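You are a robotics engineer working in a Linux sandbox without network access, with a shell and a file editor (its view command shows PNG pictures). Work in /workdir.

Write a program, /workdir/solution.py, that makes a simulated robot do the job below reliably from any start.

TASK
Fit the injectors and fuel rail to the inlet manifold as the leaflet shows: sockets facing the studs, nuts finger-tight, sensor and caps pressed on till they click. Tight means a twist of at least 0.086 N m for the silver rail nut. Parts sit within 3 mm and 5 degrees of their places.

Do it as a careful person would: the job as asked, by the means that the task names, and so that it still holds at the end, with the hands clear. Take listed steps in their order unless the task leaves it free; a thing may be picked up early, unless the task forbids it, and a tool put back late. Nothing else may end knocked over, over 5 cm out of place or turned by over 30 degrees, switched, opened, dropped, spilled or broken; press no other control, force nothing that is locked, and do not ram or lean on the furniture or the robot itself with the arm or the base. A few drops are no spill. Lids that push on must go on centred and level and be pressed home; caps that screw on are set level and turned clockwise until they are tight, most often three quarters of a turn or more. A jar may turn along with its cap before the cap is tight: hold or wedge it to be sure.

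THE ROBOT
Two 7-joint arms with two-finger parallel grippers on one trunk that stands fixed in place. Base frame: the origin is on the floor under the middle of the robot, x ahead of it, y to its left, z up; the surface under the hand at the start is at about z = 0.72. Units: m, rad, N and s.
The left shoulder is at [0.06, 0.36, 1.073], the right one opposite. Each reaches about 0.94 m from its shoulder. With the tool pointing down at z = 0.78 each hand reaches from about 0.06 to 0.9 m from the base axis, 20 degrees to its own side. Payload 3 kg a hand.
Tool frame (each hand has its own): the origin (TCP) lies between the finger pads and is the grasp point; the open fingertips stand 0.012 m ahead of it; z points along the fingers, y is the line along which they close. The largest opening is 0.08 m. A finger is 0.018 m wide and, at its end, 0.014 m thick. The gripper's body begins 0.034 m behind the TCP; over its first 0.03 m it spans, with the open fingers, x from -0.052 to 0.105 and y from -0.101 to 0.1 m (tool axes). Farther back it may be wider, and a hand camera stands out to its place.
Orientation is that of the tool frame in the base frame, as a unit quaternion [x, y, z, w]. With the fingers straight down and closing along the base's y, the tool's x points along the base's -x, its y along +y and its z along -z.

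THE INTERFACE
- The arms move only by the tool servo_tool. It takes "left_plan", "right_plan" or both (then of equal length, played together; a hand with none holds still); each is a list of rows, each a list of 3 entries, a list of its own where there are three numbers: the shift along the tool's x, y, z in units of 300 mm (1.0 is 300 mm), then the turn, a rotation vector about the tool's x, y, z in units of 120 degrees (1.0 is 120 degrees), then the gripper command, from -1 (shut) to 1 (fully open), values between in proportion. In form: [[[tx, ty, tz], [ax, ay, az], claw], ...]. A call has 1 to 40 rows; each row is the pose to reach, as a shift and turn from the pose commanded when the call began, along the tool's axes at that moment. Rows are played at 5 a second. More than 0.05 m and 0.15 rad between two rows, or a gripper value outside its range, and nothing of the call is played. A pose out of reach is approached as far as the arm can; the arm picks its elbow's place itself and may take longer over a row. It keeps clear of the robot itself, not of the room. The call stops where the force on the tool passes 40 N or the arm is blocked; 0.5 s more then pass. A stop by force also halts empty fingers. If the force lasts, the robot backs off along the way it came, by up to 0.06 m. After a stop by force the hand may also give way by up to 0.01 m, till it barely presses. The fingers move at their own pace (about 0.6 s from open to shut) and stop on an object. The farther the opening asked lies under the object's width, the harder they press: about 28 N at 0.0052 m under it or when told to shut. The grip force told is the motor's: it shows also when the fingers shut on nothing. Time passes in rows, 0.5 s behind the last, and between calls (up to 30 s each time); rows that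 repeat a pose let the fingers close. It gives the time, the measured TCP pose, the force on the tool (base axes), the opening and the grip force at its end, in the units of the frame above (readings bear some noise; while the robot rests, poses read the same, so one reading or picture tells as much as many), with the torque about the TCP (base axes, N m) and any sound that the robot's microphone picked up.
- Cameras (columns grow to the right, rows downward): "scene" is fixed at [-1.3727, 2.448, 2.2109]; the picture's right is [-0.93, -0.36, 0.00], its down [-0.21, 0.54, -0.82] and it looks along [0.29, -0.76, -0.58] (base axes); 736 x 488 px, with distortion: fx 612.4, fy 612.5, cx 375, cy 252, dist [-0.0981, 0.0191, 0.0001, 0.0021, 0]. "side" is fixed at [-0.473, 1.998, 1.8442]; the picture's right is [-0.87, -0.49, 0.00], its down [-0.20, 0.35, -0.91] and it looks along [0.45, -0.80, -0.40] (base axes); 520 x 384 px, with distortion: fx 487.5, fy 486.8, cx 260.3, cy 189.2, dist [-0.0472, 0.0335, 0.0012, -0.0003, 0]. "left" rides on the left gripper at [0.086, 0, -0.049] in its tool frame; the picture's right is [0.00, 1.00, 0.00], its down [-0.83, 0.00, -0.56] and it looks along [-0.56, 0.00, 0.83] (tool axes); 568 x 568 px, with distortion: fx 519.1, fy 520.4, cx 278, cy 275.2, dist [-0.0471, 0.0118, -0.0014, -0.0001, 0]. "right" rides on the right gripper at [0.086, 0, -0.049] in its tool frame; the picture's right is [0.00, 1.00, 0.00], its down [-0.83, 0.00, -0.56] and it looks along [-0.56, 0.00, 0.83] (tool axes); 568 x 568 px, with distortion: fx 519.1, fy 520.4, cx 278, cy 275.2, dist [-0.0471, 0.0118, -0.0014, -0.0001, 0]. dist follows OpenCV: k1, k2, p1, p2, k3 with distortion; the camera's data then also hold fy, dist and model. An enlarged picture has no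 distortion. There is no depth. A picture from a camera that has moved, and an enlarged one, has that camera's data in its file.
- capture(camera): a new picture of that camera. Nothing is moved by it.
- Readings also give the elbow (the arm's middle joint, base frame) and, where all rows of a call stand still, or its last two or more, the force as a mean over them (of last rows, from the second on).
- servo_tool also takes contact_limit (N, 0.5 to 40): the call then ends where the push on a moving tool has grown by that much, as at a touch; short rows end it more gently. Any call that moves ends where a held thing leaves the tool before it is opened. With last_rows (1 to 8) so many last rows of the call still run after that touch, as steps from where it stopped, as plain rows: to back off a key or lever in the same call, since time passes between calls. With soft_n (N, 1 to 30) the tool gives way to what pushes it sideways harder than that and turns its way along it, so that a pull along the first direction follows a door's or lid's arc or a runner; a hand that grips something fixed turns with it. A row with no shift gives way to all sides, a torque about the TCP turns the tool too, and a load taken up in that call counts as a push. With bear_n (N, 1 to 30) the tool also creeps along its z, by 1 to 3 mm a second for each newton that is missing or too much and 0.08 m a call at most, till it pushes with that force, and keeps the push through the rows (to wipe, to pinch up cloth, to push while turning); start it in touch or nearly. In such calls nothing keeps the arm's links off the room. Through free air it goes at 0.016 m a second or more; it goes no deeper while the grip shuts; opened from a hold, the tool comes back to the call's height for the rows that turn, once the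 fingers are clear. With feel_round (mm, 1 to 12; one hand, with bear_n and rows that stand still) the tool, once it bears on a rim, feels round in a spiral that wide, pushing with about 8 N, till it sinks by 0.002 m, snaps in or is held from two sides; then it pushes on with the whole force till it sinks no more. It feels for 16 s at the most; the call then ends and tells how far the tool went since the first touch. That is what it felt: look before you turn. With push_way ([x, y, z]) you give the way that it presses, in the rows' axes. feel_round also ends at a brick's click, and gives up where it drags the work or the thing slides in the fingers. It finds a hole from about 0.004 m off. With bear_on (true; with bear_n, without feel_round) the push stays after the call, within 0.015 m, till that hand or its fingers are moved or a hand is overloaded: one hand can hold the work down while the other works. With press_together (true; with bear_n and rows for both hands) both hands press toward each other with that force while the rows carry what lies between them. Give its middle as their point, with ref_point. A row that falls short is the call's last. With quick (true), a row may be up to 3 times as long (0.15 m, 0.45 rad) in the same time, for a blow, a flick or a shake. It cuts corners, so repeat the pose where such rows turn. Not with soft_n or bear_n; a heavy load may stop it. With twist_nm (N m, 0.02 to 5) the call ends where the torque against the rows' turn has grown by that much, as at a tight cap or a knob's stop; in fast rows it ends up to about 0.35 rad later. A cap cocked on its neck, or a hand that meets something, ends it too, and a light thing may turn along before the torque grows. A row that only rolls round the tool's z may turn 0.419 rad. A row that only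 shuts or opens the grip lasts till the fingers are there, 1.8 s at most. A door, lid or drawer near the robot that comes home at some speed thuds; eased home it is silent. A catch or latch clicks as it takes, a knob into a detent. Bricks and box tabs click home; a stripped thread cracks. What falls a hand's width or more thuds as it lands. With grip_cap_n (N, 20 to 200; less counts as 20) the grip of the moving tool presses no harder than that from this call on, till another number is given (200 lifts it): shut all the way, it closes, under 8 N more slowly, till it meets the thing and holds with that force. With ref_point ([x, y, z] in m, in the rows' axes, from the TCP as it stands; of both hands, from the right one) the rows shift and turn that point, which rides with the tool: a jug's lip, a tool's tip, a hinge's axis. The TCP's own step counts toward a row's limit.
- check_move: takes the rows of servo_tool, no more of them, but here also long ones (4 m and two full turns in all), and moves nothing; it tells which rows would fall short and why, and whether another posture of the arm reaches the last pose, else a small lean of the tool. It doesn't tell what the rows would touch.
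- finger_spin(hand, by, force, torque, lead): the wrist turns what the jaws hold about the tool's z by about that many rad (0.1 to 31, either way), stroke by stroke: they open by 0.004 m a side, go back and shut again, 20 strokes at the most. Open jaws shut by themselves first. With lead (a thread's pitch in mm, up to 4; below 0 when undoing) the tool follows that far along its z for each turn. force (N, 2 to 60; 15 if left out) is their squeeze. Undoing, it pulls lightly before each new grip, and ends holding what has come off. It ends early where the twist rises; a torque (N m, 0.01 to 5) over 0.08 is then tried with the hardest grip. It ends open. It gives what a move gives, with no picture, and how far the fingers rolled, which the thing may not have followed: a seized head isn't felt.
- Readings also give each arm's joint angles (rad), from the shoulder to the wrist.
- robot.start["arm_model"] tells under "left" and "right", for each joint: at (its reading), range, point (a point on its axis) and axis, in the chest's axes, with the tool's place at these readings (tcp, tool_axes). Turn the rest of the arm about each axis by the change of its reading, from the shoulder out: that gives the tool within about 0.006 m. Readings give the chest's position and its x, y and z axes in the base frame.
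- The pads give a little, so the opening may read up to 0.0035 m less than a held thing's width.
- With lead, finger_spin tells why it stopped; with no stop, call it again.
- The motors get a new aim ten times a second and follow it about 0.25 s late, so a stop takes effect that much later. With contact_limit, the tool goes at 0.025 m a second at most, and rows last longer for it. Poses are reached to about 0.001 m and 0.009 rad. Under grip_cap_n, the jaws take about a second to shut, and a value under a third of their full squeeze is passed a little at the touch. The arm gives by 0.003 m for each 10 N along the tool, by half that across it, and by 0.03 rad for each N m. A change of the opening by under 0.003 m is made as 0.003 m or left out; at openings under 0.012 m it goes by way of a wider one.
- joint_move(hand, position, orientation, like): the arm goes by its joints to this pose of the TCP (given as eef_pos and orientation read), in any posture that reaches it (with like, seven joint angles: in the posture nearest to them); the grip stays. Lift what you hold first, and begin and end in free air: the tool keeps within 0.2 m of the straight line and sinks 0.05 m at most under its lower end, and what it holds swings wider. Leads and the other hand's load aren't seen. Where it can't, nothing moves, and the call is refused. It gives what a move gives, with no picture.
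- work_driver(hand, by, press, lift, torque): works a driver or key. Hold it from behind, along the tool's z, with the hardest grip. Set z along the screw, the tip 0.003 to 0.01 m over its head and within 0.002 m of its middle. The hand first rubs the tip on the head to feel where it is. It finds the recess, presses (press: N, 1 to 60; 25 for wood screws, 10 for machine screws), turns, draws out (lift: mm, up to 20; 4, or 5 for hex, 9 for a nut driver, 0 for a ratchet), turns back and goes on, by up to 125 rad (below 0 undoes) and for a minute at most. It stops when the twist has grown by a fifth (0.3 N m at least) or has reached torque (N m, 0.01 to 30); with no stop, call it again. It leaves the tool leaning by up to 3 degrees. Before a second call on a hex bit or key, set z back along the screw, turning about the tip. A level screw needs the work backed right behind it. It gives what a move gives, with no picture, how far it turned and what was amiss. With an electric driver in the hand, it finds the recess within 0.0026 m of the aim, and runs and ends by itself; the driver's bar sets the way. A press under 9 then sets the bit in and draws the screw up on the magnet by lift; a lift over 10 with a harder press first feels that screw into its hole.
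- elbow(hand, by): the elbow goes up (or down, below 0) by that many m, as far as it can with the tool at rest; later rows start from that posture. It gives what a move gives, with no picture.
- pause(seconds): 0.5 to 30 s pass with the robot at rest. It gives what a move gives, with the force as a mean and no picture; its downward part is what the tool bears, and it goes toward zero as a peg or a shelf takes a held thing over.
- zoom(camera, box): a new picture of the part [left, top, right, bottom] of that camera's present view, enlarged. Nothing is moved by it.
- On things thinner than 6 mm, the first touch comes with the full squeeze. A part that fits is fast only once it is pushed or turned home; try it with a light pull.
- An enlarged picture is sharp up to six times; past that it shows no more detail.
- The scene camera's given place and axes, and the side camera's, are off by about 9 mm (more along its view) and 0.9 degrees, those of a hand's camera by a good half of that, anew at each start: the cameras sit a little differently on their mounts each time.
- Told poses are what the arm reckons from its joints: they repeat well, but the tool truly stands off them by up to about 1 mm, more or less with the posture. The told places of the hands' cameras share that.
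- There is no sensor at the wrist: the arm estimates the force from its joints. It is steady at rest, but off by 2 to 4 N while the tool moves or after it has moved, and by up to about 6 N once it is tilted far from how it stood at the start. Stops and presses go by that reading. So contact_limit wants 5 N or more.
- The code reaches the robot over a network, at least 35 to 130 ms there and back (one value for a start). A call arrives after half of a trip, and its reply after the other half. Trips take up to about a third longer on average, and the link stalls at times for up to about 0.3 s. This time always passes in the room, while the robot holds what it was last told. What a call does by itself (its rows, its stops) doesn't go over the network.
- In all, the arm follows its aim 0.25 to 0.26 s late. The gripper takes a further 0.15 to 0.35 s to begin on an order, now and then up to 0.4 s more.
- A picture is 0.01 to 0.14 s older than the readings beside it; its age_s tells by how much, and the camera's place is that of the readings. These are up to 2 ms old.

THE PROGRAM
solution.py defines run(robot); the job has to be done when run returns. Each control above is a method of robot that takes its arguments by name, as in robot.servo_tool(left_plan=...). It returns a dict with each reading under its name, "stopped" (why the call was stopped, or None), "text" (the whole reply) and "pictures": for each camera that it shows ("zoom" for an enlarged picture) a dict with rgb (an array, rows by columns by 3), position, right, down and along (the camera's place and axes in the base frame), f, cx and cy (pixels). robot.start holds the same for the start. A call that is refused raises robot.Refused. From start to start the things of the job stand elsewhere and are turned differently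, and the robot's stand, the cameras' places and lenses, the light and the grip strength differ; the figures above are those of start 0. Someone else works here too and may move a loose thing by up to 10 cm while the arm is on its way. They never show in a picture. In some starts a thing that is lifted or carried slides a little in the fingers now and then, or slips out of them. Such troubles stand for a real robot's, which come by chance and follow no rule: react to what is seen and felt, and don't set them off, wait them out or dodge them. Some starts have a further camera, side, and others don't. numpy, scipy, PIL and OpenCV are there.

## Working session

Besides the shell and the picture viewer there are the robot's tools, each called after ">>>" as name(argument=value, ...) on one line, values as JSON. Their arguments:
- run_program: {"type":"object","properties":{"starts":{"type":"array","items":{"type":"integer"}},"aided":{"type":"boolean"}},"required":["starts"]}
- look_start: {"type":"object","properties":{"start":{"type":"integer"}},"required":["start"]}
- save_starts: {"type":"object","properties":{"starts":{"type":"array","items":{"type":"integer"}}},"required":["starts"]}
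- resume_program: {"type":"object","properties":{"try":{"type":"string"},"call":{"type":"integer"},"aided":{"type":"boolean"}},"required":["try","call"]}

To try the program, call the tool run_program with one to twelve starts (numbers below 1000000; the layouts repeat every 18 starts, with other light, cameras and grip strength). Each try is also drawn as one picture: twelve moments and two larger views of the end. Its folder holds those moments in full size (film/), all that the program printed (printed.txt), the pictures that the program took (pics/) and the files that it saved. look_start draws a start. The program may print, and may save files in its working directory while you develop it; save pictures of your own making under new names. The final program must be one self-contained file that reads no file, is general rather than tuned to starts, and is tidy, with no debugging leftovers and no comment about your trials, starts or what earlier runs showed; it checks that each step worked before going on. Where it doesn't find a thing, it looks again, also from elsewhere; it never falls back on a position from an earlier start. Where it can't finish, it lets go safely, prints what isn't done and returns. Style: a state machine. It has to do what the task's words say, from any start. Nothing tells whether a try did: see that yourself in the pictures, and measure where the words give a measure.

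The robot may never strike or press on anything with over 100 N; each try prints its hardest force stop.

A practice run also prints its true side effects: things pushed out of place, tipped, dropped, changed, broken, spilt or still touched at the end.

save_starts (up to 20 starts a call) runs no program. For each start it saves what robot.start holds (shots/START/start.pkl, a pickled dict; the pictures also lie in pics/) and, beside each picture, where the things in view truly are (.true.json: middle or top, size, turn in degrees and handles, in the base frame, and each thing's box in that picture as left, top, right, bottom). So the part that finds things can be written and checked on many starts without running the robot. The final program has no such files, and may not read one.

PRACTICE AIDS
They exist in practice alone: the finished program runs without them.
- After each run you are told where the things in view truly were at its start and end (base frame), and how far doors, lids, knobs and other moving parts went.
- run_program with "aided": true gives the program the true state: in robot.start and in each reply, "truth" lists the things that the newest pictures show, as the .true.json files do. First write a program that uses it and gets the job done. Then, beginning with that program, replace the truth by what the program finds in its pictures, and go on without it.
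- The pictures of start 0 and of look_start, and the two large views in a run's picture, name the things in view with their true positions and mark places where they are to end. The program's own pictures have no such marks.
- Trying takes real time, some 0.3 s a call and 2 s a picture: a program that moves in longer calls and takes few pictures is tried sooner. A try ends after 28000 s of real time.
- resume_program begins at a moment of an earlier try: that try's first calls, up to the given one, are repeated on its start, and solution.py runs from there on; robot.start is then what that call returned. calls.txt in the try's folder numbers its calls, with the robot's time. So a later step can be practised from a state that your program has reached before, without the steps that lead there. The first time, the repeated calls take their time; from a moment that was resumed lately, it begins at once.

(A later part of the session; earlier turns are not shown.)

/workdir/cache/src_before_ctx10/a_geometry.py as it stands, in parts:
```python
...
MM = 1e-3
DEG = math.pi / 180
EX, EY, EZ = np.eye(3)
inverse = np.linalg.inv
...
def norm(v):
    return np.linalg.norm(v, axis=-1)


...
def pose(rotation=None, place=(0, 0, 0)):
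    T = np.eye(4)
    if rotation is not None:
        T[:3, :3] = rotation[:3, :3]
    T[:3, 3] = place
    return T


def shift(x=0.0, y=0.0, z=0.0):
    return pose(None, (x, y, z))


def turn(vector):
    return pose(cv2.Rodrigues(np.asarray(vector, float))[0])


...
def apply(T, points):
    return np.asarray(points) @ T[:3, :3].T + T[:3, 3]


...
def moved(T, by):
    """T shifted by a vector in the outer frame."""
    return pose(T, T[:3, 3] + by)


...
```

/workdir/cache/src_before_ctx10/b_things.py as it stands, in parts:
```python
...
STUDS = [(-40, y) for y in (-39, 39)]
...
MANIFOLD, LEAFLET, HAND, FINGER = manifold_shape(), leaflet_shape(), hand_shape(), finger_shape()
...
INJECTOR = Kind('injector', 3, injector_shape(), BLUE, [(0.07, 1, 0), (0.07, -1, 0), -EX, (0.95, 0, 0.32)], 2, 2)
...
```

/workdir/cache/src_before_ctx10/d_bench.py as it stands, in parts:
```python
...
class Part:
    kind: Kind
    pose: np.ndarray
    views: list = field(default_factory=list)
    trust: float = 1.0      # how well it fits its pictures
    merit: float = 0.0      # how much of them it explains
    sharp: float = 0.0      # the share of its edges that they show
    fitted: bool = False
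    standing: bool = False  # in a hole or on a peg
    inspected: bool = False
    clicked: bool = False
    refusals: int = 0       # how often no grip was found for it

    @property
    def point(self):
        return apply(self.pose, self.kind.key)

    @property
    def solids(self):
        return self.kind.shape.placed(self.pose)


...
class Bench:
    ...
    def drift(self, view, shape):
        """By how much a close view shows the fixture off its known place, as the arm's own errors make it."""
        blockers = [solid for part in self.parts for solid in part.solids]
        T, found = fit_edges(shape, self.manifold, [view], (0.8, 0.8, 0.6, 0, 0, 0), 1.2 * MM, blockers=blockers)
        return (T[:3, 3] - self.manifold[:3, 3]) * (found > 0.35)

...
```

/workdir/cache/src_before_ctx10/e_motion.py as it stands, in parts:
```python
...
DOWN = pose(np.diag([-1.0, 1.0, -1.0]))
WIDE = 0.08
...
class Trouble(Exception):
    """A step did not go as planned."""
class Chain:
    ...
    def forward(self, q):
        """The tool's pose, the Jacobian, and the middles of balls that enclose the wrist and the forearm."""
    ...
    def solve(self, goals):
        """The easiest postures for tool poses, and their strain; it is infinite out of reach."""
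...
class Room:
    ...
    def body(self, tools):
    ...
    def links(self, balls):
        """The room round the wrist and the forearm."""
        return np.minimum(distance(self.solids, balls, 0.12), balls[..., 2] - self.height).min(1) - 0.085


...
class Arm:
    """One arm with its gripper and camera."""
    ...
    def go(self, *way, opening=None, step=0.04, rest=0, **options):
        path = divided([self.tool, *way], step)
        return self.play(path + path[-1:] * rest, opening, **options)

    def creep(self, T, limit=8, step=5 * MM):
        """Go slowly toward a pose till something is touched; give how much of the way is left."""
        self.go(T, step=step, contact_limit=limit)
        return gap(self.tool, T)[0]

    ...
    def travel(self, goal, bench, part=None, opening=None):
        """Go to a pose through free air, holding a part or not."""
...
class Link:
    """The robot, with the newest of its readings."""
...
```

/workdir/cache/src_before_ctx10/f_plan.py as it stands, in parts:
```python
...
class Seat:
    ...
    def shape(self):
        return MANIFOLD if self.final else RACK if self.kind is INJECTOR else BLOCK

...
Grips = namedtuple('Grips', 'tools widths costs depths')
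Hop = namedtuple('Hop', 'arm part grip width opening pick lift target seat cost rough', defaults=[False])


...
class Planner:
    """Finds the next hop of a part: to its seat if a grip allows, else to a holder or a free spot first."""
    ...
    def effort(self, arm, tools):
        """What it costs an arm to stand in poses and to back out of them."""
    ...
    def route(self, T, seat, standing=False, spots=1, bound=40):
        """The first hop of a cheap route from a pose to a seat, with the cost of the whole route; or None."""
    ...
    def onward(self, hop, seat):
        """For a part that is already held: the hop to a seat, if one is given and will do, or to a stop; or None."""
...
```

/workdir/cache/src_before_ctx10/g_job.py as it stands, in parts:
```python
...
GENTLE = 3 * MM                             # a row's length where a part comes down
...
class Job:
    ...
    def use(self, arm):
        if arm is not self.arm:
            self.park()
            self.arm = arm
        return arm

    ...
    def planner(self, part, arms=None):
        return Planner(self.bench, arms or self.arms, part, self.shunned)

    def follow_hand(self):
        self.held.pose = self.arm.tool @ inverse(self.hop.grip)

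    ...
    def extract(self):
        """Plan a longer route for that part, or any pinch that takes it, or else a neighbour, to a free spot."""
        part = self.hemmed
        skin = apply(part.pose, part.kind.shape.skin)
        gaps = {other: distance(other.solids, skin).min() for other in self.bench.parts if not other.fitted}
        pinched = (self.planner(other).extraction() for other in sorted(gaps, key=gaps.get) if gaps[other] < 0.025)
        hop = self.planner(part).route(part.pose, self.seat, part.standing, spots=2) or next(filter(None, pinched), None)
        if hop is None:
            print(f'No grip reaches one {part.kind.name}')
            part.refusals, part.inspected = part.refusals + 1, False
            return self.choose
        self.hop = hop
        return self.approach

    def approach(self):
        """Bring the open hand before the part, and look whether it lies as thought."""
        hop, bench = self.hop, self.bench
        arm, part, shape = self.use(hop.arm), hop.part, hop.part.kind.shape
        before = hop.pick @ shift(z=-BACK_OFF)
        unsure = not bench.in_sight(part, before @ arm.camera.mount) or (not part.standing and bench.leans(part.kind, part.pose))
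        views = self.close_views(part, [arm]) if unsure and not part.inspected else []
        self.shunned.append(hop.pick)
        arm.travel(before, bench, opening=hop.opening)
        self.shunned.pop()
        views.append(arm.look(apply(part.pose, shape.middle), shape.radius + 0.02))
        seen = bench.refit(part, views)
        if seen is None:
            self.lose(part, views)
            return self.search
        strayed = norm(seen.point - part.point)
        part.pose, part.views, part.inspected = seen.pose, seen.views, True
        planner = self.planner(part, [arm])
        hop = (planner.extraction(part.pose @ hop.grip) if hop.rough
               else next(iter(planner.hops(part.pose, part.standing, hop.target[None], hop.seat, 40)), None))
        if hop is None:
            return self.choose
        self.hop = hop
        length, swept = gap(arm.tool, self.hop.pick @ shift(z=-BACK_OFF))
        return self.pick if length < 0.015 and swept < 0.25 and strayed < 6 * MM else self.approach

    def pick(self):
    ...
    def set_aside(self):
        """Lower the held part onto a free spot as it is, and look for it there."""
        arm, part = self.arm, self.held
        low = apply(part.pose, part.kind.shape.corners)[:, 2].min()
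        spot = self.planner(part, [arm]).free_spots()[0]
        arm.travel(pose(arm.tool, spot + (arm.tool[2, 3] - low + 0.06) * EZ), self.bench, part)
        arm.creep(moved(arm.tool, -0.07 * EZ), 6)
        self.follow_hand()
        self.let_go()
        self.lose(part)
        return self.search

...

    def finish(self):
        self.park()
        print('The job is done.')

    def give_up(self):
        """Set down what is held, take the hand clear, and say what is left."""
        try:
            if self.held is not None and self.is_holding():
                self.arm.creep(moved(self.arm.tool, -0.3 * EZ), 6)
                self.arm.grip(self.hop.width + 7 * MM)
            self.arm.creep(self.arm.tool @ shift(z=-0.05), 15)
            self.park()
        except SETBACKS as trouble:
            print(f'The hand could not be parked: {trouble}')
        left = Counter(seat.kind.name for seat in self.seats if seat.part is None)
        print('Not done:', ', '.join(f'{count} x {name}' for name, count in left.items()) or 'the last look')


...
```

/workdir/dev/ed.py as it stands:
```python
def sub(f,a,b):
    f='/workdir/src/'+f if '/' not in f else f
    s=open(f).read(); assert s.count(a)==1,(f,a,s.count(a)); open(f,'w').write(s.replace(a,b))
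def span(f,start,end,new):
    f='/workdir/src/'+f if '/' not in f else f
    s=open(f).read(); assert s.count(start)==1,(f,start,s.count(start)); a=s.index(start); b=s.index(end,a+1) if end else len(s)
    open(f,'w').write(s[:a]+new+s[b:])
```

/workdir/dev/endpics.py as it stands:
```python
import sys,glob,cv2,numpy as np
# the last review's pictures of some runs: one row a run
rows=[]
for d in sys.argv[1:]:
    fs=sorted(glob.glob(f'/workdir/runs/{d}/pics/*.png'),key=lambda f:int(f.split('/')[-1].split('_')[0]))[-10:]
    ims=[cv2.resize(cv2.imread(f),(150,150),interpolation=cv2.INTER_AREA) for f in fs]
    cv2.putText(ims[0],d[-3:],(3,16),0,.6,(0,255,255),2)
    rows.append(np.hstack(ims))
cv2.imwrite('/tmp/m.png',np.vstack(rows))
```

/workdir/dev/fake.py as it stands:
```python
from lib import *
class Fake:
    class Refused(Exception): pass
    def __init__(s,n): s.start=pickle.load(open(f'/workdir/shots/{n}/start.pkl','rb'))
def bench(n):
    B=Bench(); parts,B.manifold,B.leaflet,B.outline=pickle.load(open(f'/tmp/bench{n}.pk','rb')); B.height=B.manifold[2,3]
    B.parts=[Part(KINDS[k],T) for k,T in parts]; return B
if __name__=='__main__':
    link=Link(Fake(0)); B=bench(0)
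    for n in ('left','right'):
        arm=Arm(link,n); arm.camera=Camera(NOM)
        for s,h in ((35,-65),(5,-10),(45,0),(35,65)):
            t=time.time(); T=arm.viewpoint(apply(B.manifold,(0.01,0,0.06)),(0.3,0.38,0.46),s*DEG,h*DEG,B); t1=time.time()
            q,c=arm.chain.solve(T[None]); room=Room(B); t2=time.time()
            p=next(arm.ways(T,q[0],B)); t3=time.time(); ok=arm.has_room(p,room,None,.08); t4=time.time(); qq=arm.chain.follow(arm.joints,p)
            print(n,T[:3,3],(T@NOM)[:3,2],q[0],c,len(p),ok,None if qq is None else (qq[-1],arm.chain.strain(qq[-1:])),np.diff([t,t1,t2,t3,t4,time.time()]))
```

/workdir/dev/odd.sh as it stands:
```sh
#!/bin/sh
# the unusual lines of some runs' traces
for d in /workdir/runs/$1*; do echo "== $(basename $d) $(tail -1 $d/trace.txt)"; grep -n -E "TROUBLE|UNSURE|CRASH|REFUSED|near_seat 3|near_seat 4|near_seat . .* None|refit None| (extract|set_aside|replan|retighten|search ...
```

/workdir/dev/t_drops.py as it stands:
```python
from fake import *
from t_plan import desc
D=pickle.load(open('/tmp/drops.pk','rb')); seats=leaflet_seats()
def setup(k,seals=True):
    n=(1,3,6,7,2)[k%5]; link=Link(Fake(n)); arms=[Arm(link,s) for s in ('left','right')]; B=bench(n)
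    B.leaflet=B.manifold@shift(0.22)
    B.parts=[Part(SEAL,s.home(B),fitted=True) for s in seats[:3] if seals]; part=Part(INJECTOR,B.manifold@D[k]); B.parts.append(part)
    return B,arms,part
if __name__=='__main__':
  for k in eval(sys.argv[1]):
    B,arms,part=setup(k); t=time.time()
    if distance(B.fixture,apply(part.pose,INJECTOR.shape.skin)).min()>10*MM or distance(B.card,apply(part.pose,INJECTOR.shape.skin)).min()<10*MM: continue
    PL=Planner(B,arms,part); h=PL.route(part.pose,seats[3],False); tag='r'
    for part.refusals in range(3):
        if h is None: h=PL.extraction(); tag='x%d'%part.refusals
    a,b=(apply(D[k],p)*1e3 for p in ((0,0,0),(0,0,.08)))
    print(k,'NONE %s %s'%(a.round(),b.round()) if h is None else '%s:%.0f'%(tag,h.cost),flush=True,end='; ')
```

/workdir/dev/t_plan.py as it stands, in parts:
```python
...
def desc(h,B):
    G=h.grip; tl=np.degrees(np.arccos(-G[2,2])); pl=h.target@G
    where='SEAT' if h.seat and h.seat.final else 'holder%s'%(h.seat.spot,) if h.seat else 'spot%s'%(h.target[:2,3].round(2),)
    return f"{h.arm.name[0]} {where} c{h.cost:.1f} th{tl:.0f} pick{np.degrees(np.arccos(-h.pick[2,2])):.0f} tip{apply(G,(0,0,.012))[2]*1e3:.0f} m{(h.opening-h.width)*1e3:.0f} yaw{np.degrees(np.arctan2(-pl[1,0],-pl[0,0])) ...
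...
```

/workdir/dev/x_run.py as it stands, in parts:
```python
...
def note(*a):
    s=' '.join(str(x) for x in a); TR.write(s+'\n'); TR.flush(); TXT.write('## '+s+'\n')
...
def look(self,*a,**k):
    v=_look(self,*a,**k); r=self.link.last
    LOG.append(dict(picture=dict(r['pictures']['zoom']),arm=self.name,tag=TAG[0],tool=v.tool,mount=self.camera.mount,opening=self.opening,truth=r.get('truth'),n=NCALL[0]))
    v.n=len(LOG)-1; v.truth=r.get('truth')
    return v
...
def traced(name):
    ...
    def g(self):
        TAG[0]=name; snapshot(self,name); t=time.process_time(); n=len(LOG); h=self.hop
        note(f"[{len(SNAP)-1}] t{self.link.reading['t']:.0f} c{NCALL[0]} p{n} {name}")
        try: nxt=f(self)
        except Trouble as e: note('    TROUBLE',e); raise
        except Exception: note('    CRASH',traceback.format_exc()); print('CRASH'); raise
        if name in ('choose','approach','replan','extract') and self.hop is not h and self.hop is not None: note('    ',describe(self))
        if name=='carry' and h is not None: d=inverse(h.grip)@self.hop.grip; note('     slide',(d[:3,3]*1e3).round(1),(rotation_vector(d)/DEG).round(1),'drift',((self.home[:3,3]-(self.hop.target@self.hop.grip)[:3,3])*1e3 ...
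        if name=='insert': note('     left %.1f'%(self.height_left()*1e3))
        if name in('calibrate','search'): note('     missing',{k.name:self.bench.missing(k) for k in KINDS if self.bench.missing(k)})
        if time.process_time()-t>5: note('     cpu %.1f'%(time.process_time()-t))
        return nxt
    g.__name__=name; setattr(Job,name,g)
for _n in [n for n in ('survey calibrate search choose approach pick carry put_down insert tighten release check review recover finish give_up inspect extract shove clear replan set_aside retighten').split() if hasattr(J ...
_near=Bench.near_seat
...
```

```bash
cd /workdir && cat > /tmp/e.py <<'EOF'
from ed import *
sub('f_plan.py',"""Hop = namedtuple('Hop', 'arm part grip width opening pick lift target seat cost rough', defaults=[False])
""","""Hop = namedtuple('Hop', 'arm part grip width opening pick lift target seat cost rough drag', defaults=[False, None])

# Deep between two runners the fingers fit only round an injector's thin ends, and only at one place: midway, with
# the palm lying between the bosses and the plenum.
WELLS = np.array([(30, y, 0) for _, y in STUDS]) * MM
THIN_ENDS = np.outer([*range(3, 18), *range(73, 78)], EZ) * MM
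""")
s=open('/workdir/src/f_plan.py').read().rstrip('\n')
s+='''

    def fishing(self):
        """For an injector between two runners, the hop from the nearest well, with the way to drag it there first; or None."""
        manifold = self.bench.manifold
        ends = apply(inverse(manifold) @ self.part.pose, THIN_ENDS)
        well, end = min(itertools.product(WELLS, ends), key=lambda pair: norm((pair[0] - pair[1])[:2]))
        way = (well - end) * (1, 1, 0)
        if self.kind is not INJECTOR or self.part.fished > 7 or norm(way) > 0.03 or end[2] > 0.03:
            return None
        there = abs(way[0]) < 2 * MM and abs(way[1]) < 1.5 * MM
        tool = manifold @ shift(well[0] + 4.5 * MM, well[1] - there * way[1] / 3, max(end[2] + 10 * MM, 24.5 * MM))
        tool = tool @ turn(math.pi * EZ) @ DOWN
        pivot = manifold @ shift(*end)
        swung = pivot @ turn(-45 * DEG * EY) @ inverse(pivot) @ self.part.pose       # it droops as it comes out
        drag = manifold[:3, :3] @ np.clip(way / MM, (-6, -13, 0), (6, 13, 0)) * MM * (not there)
        efforts = {arm: self.effort(arm, tool[None])[0] for arm in self.arms}
        arm = min(efforts, key=efforts.get)
        hop = Hop(arm, self.part, inverse(swung) @ tool, 11 * MM, 14 * MM, tool, 0.1 * EZ, None, None, 0, True, drag)
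        return self.onward(hop, None) if np.isfinite(efforts[arm]) else None

'''
open('/workdir/src/f_plan.py','w').write(s+'\n')
sub('d_bench.py',"""    refusals: int = 0       # how often no grip was found for it
""","""    refusals: int = 0       # how often no grip was found for it
    fished: int = 0         # how often the fingers have gone down between two runners for it
""")
span('g_job.py',"        hop = self.planner(part).route(part.pose, self.seat, part.standing, spots=2)","    def approach(self):",'''        planner = self.planner(part)
        hop = planner.route(part.pose, self.seat, part.standing, spots=2) or next(filter(None, pinched), None) or planner.fishing()
        if hop is None:
            print(f'No grip reaches one {part.kind.name}')
            part.refusals, part.inspected = part.refusals + 1, False
            return self.choose
        self.hop = hop
        return self.approach if hop.drag is None else self.fish

    def fish(self):
        """Bring the hand over a well; if the part's thin end isn't there yet, drag it there under the shut fingertips."""
        hop, bench = self.hop, self.bench
        arm, part = self.use(hop.arm), hop.part
        part.fished, part.inspected = part.fished + 1, False
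        arm.travel(hop.pick @ shift(z=-0.075), bench, opening=hop.opening * (not hop.drag.any()))
        self.hop = hop._replace(pick=moved(hop.pick, bench.drift(arm.look(hop.pick[:3, 3], 0.06), MANIFOLD)))
        if not hop.drag.any():
            return self.pick
        start = moved(self.hop.pick @ shift(-2.5 * MM, 0, -2 * MM), -hop.drag / 2)
        arm.go(start @ shift(z=-0.035))
        if arm.creep(start, 6, GENTLE) > 14 * MM:
            raise Trouble('the fingers have met something')
        arm.go(moved(arm.tool, hop.drag), step=1 * MM, rest=2, bear_n=5)
        arm.creep(arm.tool @ shift(z=-0.05), 15)
        part.pose, part.views = moved(part.pose, 0.7 * hop.drag), []
        return self.inspect

''')
span('g_job.py',"    def finish(self):","    def give_up(self):",'''    def finish(self):
        """Hold the hand well clear, above the work."""
        self.arm.travel(pose(DOWN, self.bench.manifold[:3, 3] + (-0.12, 0, 0.43)), self.bench, opening=WIDE)
        print('The job is done.')

''')
sub('/workdir/dev/x_run.py',"inspect extract shove clear","inspect extract fish")
sub('/workdir/dev/x_run.py',"        if name=='insert':","        if name=='fish': note('     drag',(h.drag*1e3).round(1),'tip',(apply(inverse(self.bench.manifold)@h.part.pose,(0,0,0))*1e3).round(1),(apply(inverse(self.bench.manifold)@h.part.pose,(0,0,.08))*1e3).round(1))\n        if name=='insert':")
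EOF
./py /tmp/e.py; tail -c 200 src/f_plan.py | cat -A | tail -4; sed -i 's/(extract|set_aside/(extract|fish|set_aside/' dev/odd.sh; ./build.sh dev/x_run.py; cat > /tmp/a.py <<'EOF'
from t_drops import *
for k in (9,35,71,75,89,101):
    B,arms,part=setup(k); h=Planner(B,arms,part).fishing()
    print(k,None if h is None else (desc(h,B),h.drag*1e3,apply(inverse(B.manifold),h.pick[:3,3])*1e3,h.pick[:3,0]))
link=Link(Fake(0))
for s in ('left','right'):
    a=Arm(link,s); print([a.chain.solve(pose(DOWN,(x-.12,y,1.15))[None])[1][0].round(1) for x in (.578,.678) for y in (-.22,-.17,0,.18,.23)])
EOF
./py /tmp/a.py; grep -c . /tmp/g3.txt; grep -E "FAIL|NONE" /tmp/g3.txt | cut -c1-100
```

```text
        hop = Hop(arm, self.part, inverse(swung) @ tool, 11 * MM, 14 * MM, tool, 0.1 * EZ, None, None, 0, True, drag)$
        return self.onward(hop, None) if np.isfinite(efforts[arm]) else None$
$
$
9 None
35 None
71 None
75 None
89 None
101 None
[np.float64(0.1), np.float64(0.1), np.float64(0.0), np.float64(0.0), np.float64(0.0), np.float64(inf), np.float64(0.1), np.float64(0.0), np.float64(0.0), np.float64(0.0)]
[np.float64(0.0), np.float64(0.0), np.float64(0.0), np.float64(0.1), np.float64(0.1), np.float64(0.0), np.float64(0.0), np.float64(0.0), np.float64(0.1), np.float64(inf)]
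19
304 FAIL 14 56s NONE rail nut [ 137. -116.] base [ 0.82 -0.04] | NONE rail nut [ 137. -116.] base [ 
```

```bash
cd /workdir; cut -c1-200 /tmp/g3.txt | tail -8; cat > /tmp/a.py <<'EOF'
from t_drops import *
for k in (9,35,71,75,89,101):
    B,arms,part=setup(k); PL=Planner(B,arms,part)
    y=np.sign(D[k][1,3])*0.039
    tool=B.manifold@shift(0.0345,y,0.0245)@turn(math.pi*EZ)@DOWN
    for a in arms:
        q,s=a.chain.solve(tool[None]); print(k,a.name,s,PL.room.links(a.chain.forward(q)[2]),PL.effort(a,tool[None]),PL.room.body(tool[None]),end=' | ')
    print()
EOF
./py /tmp/a.py
```

```text
311 ok 18 16s 
312 ok 19 28s 
313 ok 20 30s 
314 ok 19 20s 
315 ok 18 13s 
316 ok 19 21s 
317 ok 19 20s 
318 ok 17 18s 
9 left [0.24] [0.] [0.24] [0.] | 9 right [inf] [0.03] [inf] [0.] | 
35 left [0.21] [-0.01] [inf] [0.] | 35 right [0.22] [0.] [0.22] [0.] | 
71 left [0.21] [-0.01] [inf] [0.] | 71 right [0.21] [0.] [0.21] [0.] | 
75 left [0.21] [-0.01] [inf] [0.] | 75 right [0.22] [0.] [0.22] [0.] | 
89 left [0.24] [0.] [0.24] [0.] | 89 right [inf] [0.03] [inf] [0.] | 
101 left [0.27] [0.] [0.27] [0.] | 101 right [0.21] [-0.01] [inf] [0.] | 
```

```bash
cd /workdir && cat > /tmp/e.py <<'EOF'
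from ed import *
span('f_plan.py',"        efforts = {arm: self.effort(arm, tool[None])[0] for arm in self.arms}\n        arm = min(efforts",None,'''        efforts = {arm: self.effort(arm, moved(tool, 0.02 * EZ)[None])[0] for arm in self.arms}
        arm = min(efforts, key=efforts.get)
        hop = Hop(arm, self.part, inverse(swung) @ tool, 11 * MM, 14 * MM, tool, 0.1 * EZ, swung, None, 0, True, drag)
        return hop if np.isfinite(efforts[arm]) else None


''')
sub('g_job.py',"""        self.shunned.pop()
        return self.carry
""","""        self.shunned.pop()
        return self.carry if hop.drag is None else self.set_aside
""")
sub('g_job.py',"""        arm, part = self.arm, self.held
        low = apply""","""        arm, part = self.arm, self.held
        self.follow_hand()
        low = apply""")
sub('g_job.py',"arm.creep(moved(arm.tool, -0.07 * EZ), 6)","arm.creep(pose(arm.tool, spot), 6)")
sub('g_job.py',"pose(DOWN, self.bench.manifold[:3, 3] + (-0.12, 0, 0.43))","pose(DOWN, (0.46, self.bench.manifold[1, 3], 1.15))")
EOF
./py /tmp/e.py; ./build.sh dev/x_run.py; cat > /tmp/a.py <<'EOF'
from t_drops import *
for k in (9,35,71,75,89,101):
    B,arms,part=setup(k); h=Planner(B,arms,part).fishing()
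    print(k,None if h is None else (h.arm.name,h.drag*1e3,apply(inverse(B.manifold),h.pick[:3,3])*1e3,h.pick[:3,0]))
EOF
./py /tmp/a.py
```

```text
9 ('left', array([1.57, 4.93, 0.  ]), array([34.5, 39. , 24.5]), array([1., 0., 0.]))
35 ('left', array([-1.97, -4.97, -0.  ]), array([ 34.5, -39. ,  24.5]), array([ 1., -0.,  0.]))
71 ('right', array([-0.34, 11.87,  0.  ]), array([ 34.5, -39. ,  24.5]), array([ 1.,  0., -0.]))
75 ('left', array([-0., -0., -0.]), array([ 34.5 , -38.53,  24.5 ]), array([ 1., -0.,  0.]))
89 ('left', array([-2.34, 12.75,  0.  ]), array([34.5, 39. , 24.5]), array([1., 0., 0.]))
101 ('right', array([ 5.98, 13.01,  0.  ]), array([34.5, 39. , 24.5]), array([ 1.,  0., -0.]))
```

>>> run_program(starts=[107,125,143,138])

```text
start 107: the program ran to its end; ended at 1171 s after 407 calls; force stops 0; side effects: none; picture: runs/033_start107/film.png
truly, at the start (base frame, m): injector seal middle [0.745, 0.308, 0.726], turned -35.0 degrees; fuel injector middle [0.746, 0.411, 0.728], turned -33.0 degrees; fuel injector middle [0.574, 0.012, 0.734], turned 98.0 degrees; fuel injector middle [0.7, 0.118, 0.728], turned 65.0 degrees; rail spacer middle [0.726, -0.062, 0.735], turned 133.0 degrees; fuel rail middle [0.616, -0.315, 0.74], turned -101.0 degrees; silver rail nut middle [0.756, -0.113, 0.725], turned 37.0 degrees; silver rail nut middle [0.441, -0.079, 0.725], turned -49.0 degrees; air sensor middle [0.477, 0.185, 0.731], turned -72.0 degrees; yellow vacuum cap middle [0.492, -0.234, 0.728], turned -126.0 degrees; red valve cap middle [0.714, 0.191, 0.728], turned -118.0 degrees
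truly, at the end (base frame, m): injector seal middle [0.578, -0.097, 0.782], turned -120.0 degrees; fuel injector middle [0.572, 0.058, 0.804], turned -90.0 degrees; fuel injector middle [0.571, -0.098, 0.804], turned -89.0 degrees; fuel rail middle [0.559, -0.008, 0.854], turned -90.0 degrees; air sensor middle [0.646, 0.04, 0.802], turned -90.0 degrees; red valve cap middle [0.579, -0.107, 0.871], turned -141.0 degrees
The job is done.

start 125: the program ran to its end; ended at 1248 s after 448 calls; force stops 0; side effects: none; picture: runs/033_start125/film.png
truly, at the start (base frame, m): injector seal middle [0.745, 0.308, 0.726], turned -35.0 degrees; fuel injector middle [0.746, 0.411, 0.728], turned -33.0 degrees; injector seal middle [0.525, 0.375, 0.726], turned 175.0 degrees; fuel injector middle [0.574, 0.012, 0.734], turned 98.0 degrees; injector seal middle [0.323, 0.236, 0.726], turned -167.0 degrees; fuel injector middle [0.7, 0.118, 0.728], turned 65.0 degrees; rail spacer middle [0.726, -0.062, 0.735], turned 133.0 degrees; rail spacer middle [0.38, -0.038, 0.735], turned -115.0 degrees; fuel rail middle [0.615, -0.316, 0.74], turned -101.0 degrees; silver rail nut middle [0.756, -0.113, 0.725], turned 37.0 degrees; silver rail nut middle [0.441, -0.08, 0.725], turned -49.0 degrees; air sensor middle [0.477, 0.185, 0.731], turned -72.0 degrees; yellow vacuum cap middle [0.492, -0.235, 0.728], turned -126.0 degrees; red valve cap middle [0.714, 0.19, 0.728], turned -118.0 degrees
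truly, at the end (base frame, m): injector seal middle [0.578, -0.098, 0.782], turned -117.0 degrees; fuel injector middle [0.572, -0.02, 0.804], turned -90.0 degrees; injector seal middle [0.578, -0.02, 0.782], turned -174.0 degrees; fuel injector middle [0.571, 0.058, 0.804], turned -90.0 degrees; fuel injector middle [0.572, -0.098, 0.804], turned -90.0 degrees; fuel rail middle [0.558, -0.009, 0.854], turned -90.0 degrees; silver rail nut middle [0.538, 0.019, 0.868], turned -16.0 degrees; silver rail nut middle [0.538, -0.059, 0.868], turned -60.0 degrees; air sensor middle [0.646, 0.04, 0.802], turned -90.0 degrees; yellow vacuum cap middle [0.653, -0.08, 0.801], turned -164.0 degrees; red valve cap middle [0.578, -0.108, 0.871], turned -137.0 degrees
Trouble in carry: stopped in row 11 (left hand): the held thing left the tool; the commanded pose is now the measured one
The job is done.

start 143: the program ran to its end; ended at 1129 s after 411 calls; force stops 0; side effects: none; picture: runs/033_start143/film.png
truly, at the start (base frame, m): injector seal middle [0.745, 0.308, 0.726], turned -35.0 degrees; fuel injector middle [0.746, 0.411, 0.728], turned -33.0 degrees; injector seal middle [0.525, 0.375, 0.726], turned 175.0 degrees; fuel injector middle [0.574, 0.012, 0.734], turned 98.0 degrees; injector seal middle [0.323, 0.236, 0.726], turned -167.0 degrees; fuel injector middle [0.7, 0.118, 0.728], turned 65.0 degrees; rail spacer middle [0.726, -0.062, 0.735], turned 133.0 degrees; rail spacer middle [0.38, -0.038, 0.735], turned -115.0 degrees; fuel rail middle [0.615, -0.316, 0.74], turned -101.0 degrees; silver rail nut middle [0.756, -0.113, 0.725], turned 37.0 degrees; air sensor middle [0.477, 0.185, 0.731], turned -72.0 degrees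; red valve cap middle [0.714, 0.19, 0.728], turned -118.0 degrees
truly, at the end (base frame, m): injector seal middle [0.578, -0.098, 0.782], turned -109.0 degrees; fuel injector middle [0.571, 0.058, 0.804], turned -90.0 degrees; injector seal middle [0.578, -0.02, 0.782], turned -174.0 degrees; fuel injector middle [0.571, -0.02, 0.804], turned -90.0 degrees; injector seal middle [0.578, 0.058, 0.782], turned -153.0 degrees; fuel injector middle [0.571, -0.098, 0.804], turned -90.0 degrees; rail spacer middle [0.538, 0.018, 0.843], turned 147.0 degrees; rail spacer middle [0.539, -0.059, 0.843], turned -134.0 degrees; fuel rail middle [0.558, -0.009, 0.854], turned -90.0 degrees; air sensor middle [0.646, 0.04, 0.802], turned -90.0 degrees; red valve cap middle [0.578, -0.108, 0.871], turned -122.0 degrees
The job is done.

start 138: the program ran to its end; ended at 1064 s after 392 calls; force stops 0; side effects: none; picture: runs/033_start138/film.png
truly, at the start (base frame, m): injector seal middle [0.716, 0.496, 0.726], turned 94.0 degrees; fuel injector middle [0.667, 0.289, 0.729], turned -60.0 degrees; injector seal middle [0.751, 0.186, 0.726], turned 48.0 degrees; fuel injector middle [0.806, 0.55, 0.728], turned 175.0 degrees; injector seal middle [0.492, 0.532, 0.726], turned 145.0 degrees; fuel injector middle [0.5, 0.202, 0.728], turned -22.0 degrees; rail spacer middle [0.501, -0.231, 0.735], turned 44.0 degrees; rail spacer middle [0.459, 0.094, 0.735], turned 63.0 degrees; fuel rail middle [0.73, -0.27, 0.74], turned 91.0 degrees; silver rail nut middle [0.718, -0.048, 0.725], turned -172.0 degrees; silver rail nut middle [0.645, -0.193, 0.725], turned 109.0 degrees; air sensor middle [0.564, 0.334, 0.731], turned 151.0 degrees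; yellow vacuum cap middle [0.435, 0.035, 0.728], turned 146.0 degrees; red valve cap middle [0.563, 0.388, 0.728], turned 178.0 degrees
truly, at the end (base frame, m): injector seal middle [0.627, 0.052, 0.782], turned 27.0 degrees; fuel injector middle [0.621, 0.052, 0.804], turned -90.0 degrees; fuel injector middle [0.621, 0.208, 0.804], turned -90.0 degrees; injector seal middle [0.628, 0.13, 0.782], turned 157.0 degrees; fuel injector middle [0.621, 0.131, 0.804], turned -90.0 degrees; rail spacer middle [0.588, 0.17, 0.843], turned 29.0 degrees; rail spacer middle [0.588, 0.092, 0.843], turned 60.0 degrees; fuel rail middle [0.608, 0.142, 0.854], turned -90.0 degrees; silver rail nut middle [0.588, 0.169, 0.868], turned -161.0 degrees; silver rail nut middle [0.588, 0.091, 0.868], turned 90.0 degrees; air sensor middle [0.696, 0.19, 0.802], turned -90.0 degrees; yellow vacuum cap middle [0.703, 0.07, 0.801], turned 132.0 degrees; red valve cap middle [0.627, 0.043, 0.871], turned 170.0 degrees
The job is done.
```

```bash
cd /workdir && dev/odd.sh 033; grep -n -A48 "inspect" runs/033_start107/trace.txt | head -64 | cut -c1-170; ./py dev/endpics.py 033_start107 033_start125 033_start143 033_start138; ./py -c "
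import cv2,numpy as np
a=cv2.imread('/tmp/m.png'); b=[cv2.imread(f'/workdir/runs/033_start{n}/film.png')[600:,760:1160] for n in (107,125,143)]
b=np.hstack(b); b=np.pad(b,((0,0),(0,1500-b.shape[1]),(0,0))); cv2.imwrite('/tmp/m.png',np.vstack([a,b]))"
```

```text
== 033_start107 END t 1171.3 real 1109
4: cpu 44.3|47:[24] t169 c83 p25 inspect|51:[26] t182 c87 p27 extract|54:[27] t182 c87 p27 fish|57:[28] t224 c93 p28 inspect|60:[30] t233 c97 p30 extract|63:[31] t233 c97 p30 fish|66:[33] t264 c104 p31 set_aside|68:[34] t277 c109 p31 search|
== 033_start125 END t 1248.1 real 1122
48:[24] t166 c83 p25 inspect|53:[26] t181 c87 p27 extract|56:[27] t181 c87 p27 fish|59:[28] t225 c93 p28 inspect|62:[30] t234 c97 p30 extract|65:[31] t234 c97 p30 fish|68:[33] t265 c104 p31 set_aside|70:[34] t278 c109 p31 search|109: near_seat 3 injector (array([0.9, 0.2, 0.2]), array([0.4, 0.6, 0.2]))|130: TROUBLE stopped in row 11 (left hand): the held thing left the tool; the commanded pose is now the measured one|132:[65] t453 c185 p45 search|142: refit None|143:[70] t468 c197 p54 search|
== 033_start138 END t 1063.9 real 993
4: cpu 35.4|146: near_seat 3 spacer (array([-0. , 0.9, -0.2]), array([ 0.1, 0. , -0. ]))|
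== 033_start143 END t 1128.6 real 1079
4: cpu 47.1|49:[24] t163 c83 p25 inspect|54:[26] t178 c87 p27 extract|57:[27] t178 c87 p27 fish|60:[28] t221 c93 p28 inspect|63:[30] t231 c97 p30 extract|66:[31] t231 c97 p30 fish|70:[33] t263 c104 p31 set_aside|72:[34] t276 c109 p31 search|176: near_seat 3 spacer (array([ 1.2, -0.2, 0.8]), array([-0.1, 0.1, 0. ]))|228: near_seat 3 rail nut (array([0.2, 0.4, 0.9]), array([ -0.2, -0.7, -29.7]))|
47:[24] t169 c83 p25 inspect
48-     refit (array([-0.4,  1.7,  1.1]), '10 deg', 'sharp 0.41')
49-     cpu 7.9
50-[25] t182 c87 p27 choose
51-[26] t182 c87 p27 extract
52-     r injector at [11 26 14] -> spot[ 0.56 -0.  ] c0.0 th44 pick0 tip76 w11+3
53-     cpu 11.3
54-[27] t182 c87 p27 fish
55-     91 servo_tool stopped in row 12 (right hand): the force on the tool changed by as much as was asked; the commanded pose now  
56-     drag [-1.7  9.5  0. ] tip [-42.5  24.6  12.8] [36.4 37.1 15.1]
57:[28] t224 c93 p28 inspect
58-     refit (array([-2.9,  0.5,  0.2]), '4 deg', 'sharp 0.55')
59-[29] t233 c97 p30 choose
60-[30] t233 c97 p30 extract
61-     r injector at [ 7 33 15] -> spot[0.55 0.  ] c0.0 th47 pick0 tip79 w11+3
62-     cpu 11.5
63-[31] t233 c97 p30 fish
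64-     drag [-0.  0.  0.] tip [-44.9  22.2  15.3] [33.3 39.1 14.1]
65-[32] t254 c99 p31 pick
66-[33] t264 c104 p31 set_aside
67-     106 servo_tool stopped in row 24 (right hand): the force on the tool changed by as much as was asked; the commanded pose now  
68-[34] t277 c109 p31 search
69-     missing {}
70-[35] t287 c112 p32 choose
71-     l injector at [136 139   9] -> spot[0.36 0.13] c16.7 th90 pick2 tip77 w11+14
72-     cpu 7.5
73-[36] t287 c112 p32 approach
74-     refit (array([ 0.4, -0.6, -0.1]), '1 deg', 'sharp 0.41')
75-     l injector at [137 138   9] -> spot[0.36 0.13] c5.5 th90 pick2 tip77 w11+14
76-[37] t298 c114 p33 pick
77-[38] t306 c119 p33 carry
78-     slide [-0.3  0.1  0.5] [ 0.   0.5 -0.3] drift [0. 0. 0.] open 9.6
79-[39] t310 c121 p34 put_down
80-[40] t313 c122 p34 release
81-[41] t317 c125 p34 choose
82-     r injector at [-188  110    9] -> holder(35, 215) c7.8 th80 pick11 tip58 w30+14
83-[42] t317 c125 p34 approach
84-     refit (array([0.6, 0.3, 0.1]), '0 deg', 'sharp 0.60')
85-     r injector at [-187  110    9] -> holder(35, 215) c4.4 th80 pick11 tip58 w30+14
86-[43] t328 c128 p35 pick
87-[44] t336 c133 p35 carry
88-     slide [ 0.5 -0.   0.2] [ 0.8 -0.3 -0.8] drift [0.5 0.  0.1] open 29.4
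89-[45] t341 c135 p36 insert
90-     left 1.4
91-[46] t345 c137 p36 release
92-[47] t349 c140 p36 choose
93-     l injector at [ 35 215  59] -> SEAT c1.3 th0 pick0 tip50 w30+14
94-[48] t349 c140 p36 approach
95-     refit (array([ 0.5, -0.1,  0.9]), '1 deg', 'sharp 0.58')
96-     l injector at [ 35 215  60] -> SEAT c1.3 th0 pick0 tip50 w30+14
97-[49] t361 c143 p37 pick
98-[50] t370 c148 p37 carry
99-     slide [ 0.7 -0.  -0.4] [-0.1 -0.7 -0.9] drift [-0.7 -0.4 -0.5] open 29.4
100-[51] t375 c150 p38 insert
101-     left 0.2
102-[52] t380 c152 p38 release
103-[53] t384 c155 p38 check
104-     near_seat 1 injector (array([-0.4,  0.1,  0.5]), array([-0.2,  0. , -0.1]))
105-[54] t384 c156 p39 choose
```

View /tmp/m.png

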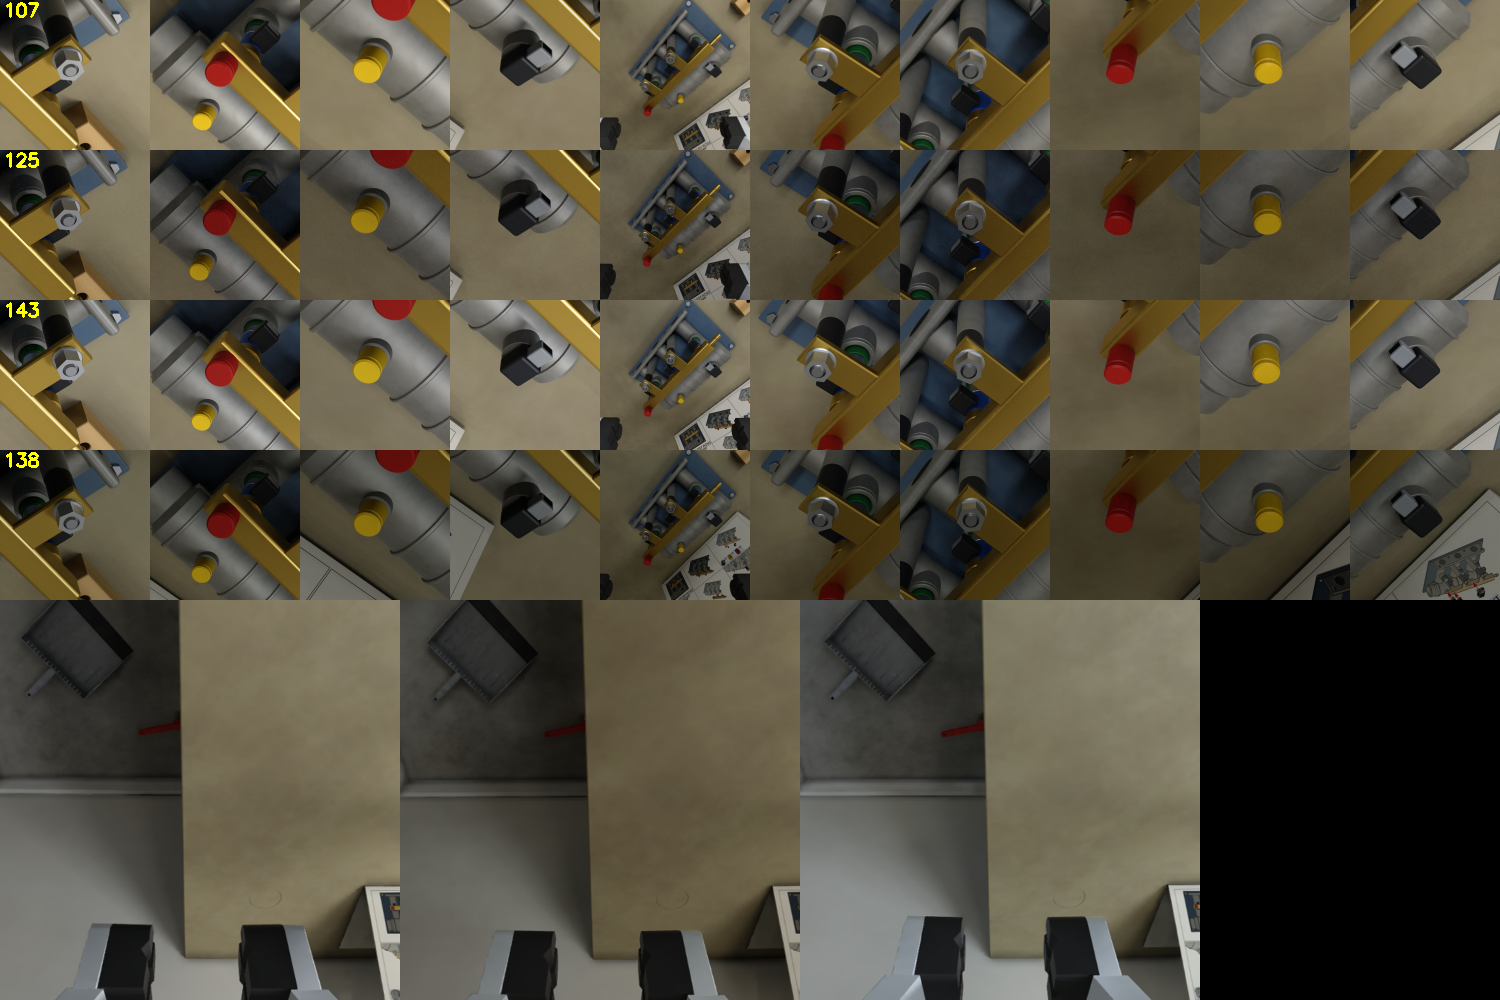

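```bash
cd /workdir; ls; cat build.sh; wc -l src/*; pgrep -af t_gen; grep -cE "" /tmp/g3.txt; grep -E "FAIL|NONE" /tmp/g3.txt | head -30
```

```text
build.sh
cache
dev
pics
py
runs
shots
solution.py
src
start0
texts.txt
trace.txt
#!/bin/sh
cd /workdir; cat src/*.py "$@" > solution.py
   297 src/a_geometry.py
   203 src/b_things.py
   298 src/c_vision.py
   347 src/d_bench.py
   445 src/e_motion.py
   376 src/f_plan.py
   492 src/g_job.py
  2458 total
63
304 FAIL 14 56s NONE rail nut [ 137. -116.] base [ 0.82 -0.04] | NONE rail nut [ 137. -116.] base [ 0.82 -0.04] | NONE rail nut [ 137. -116.] base [ 0.82 -0.04]
```

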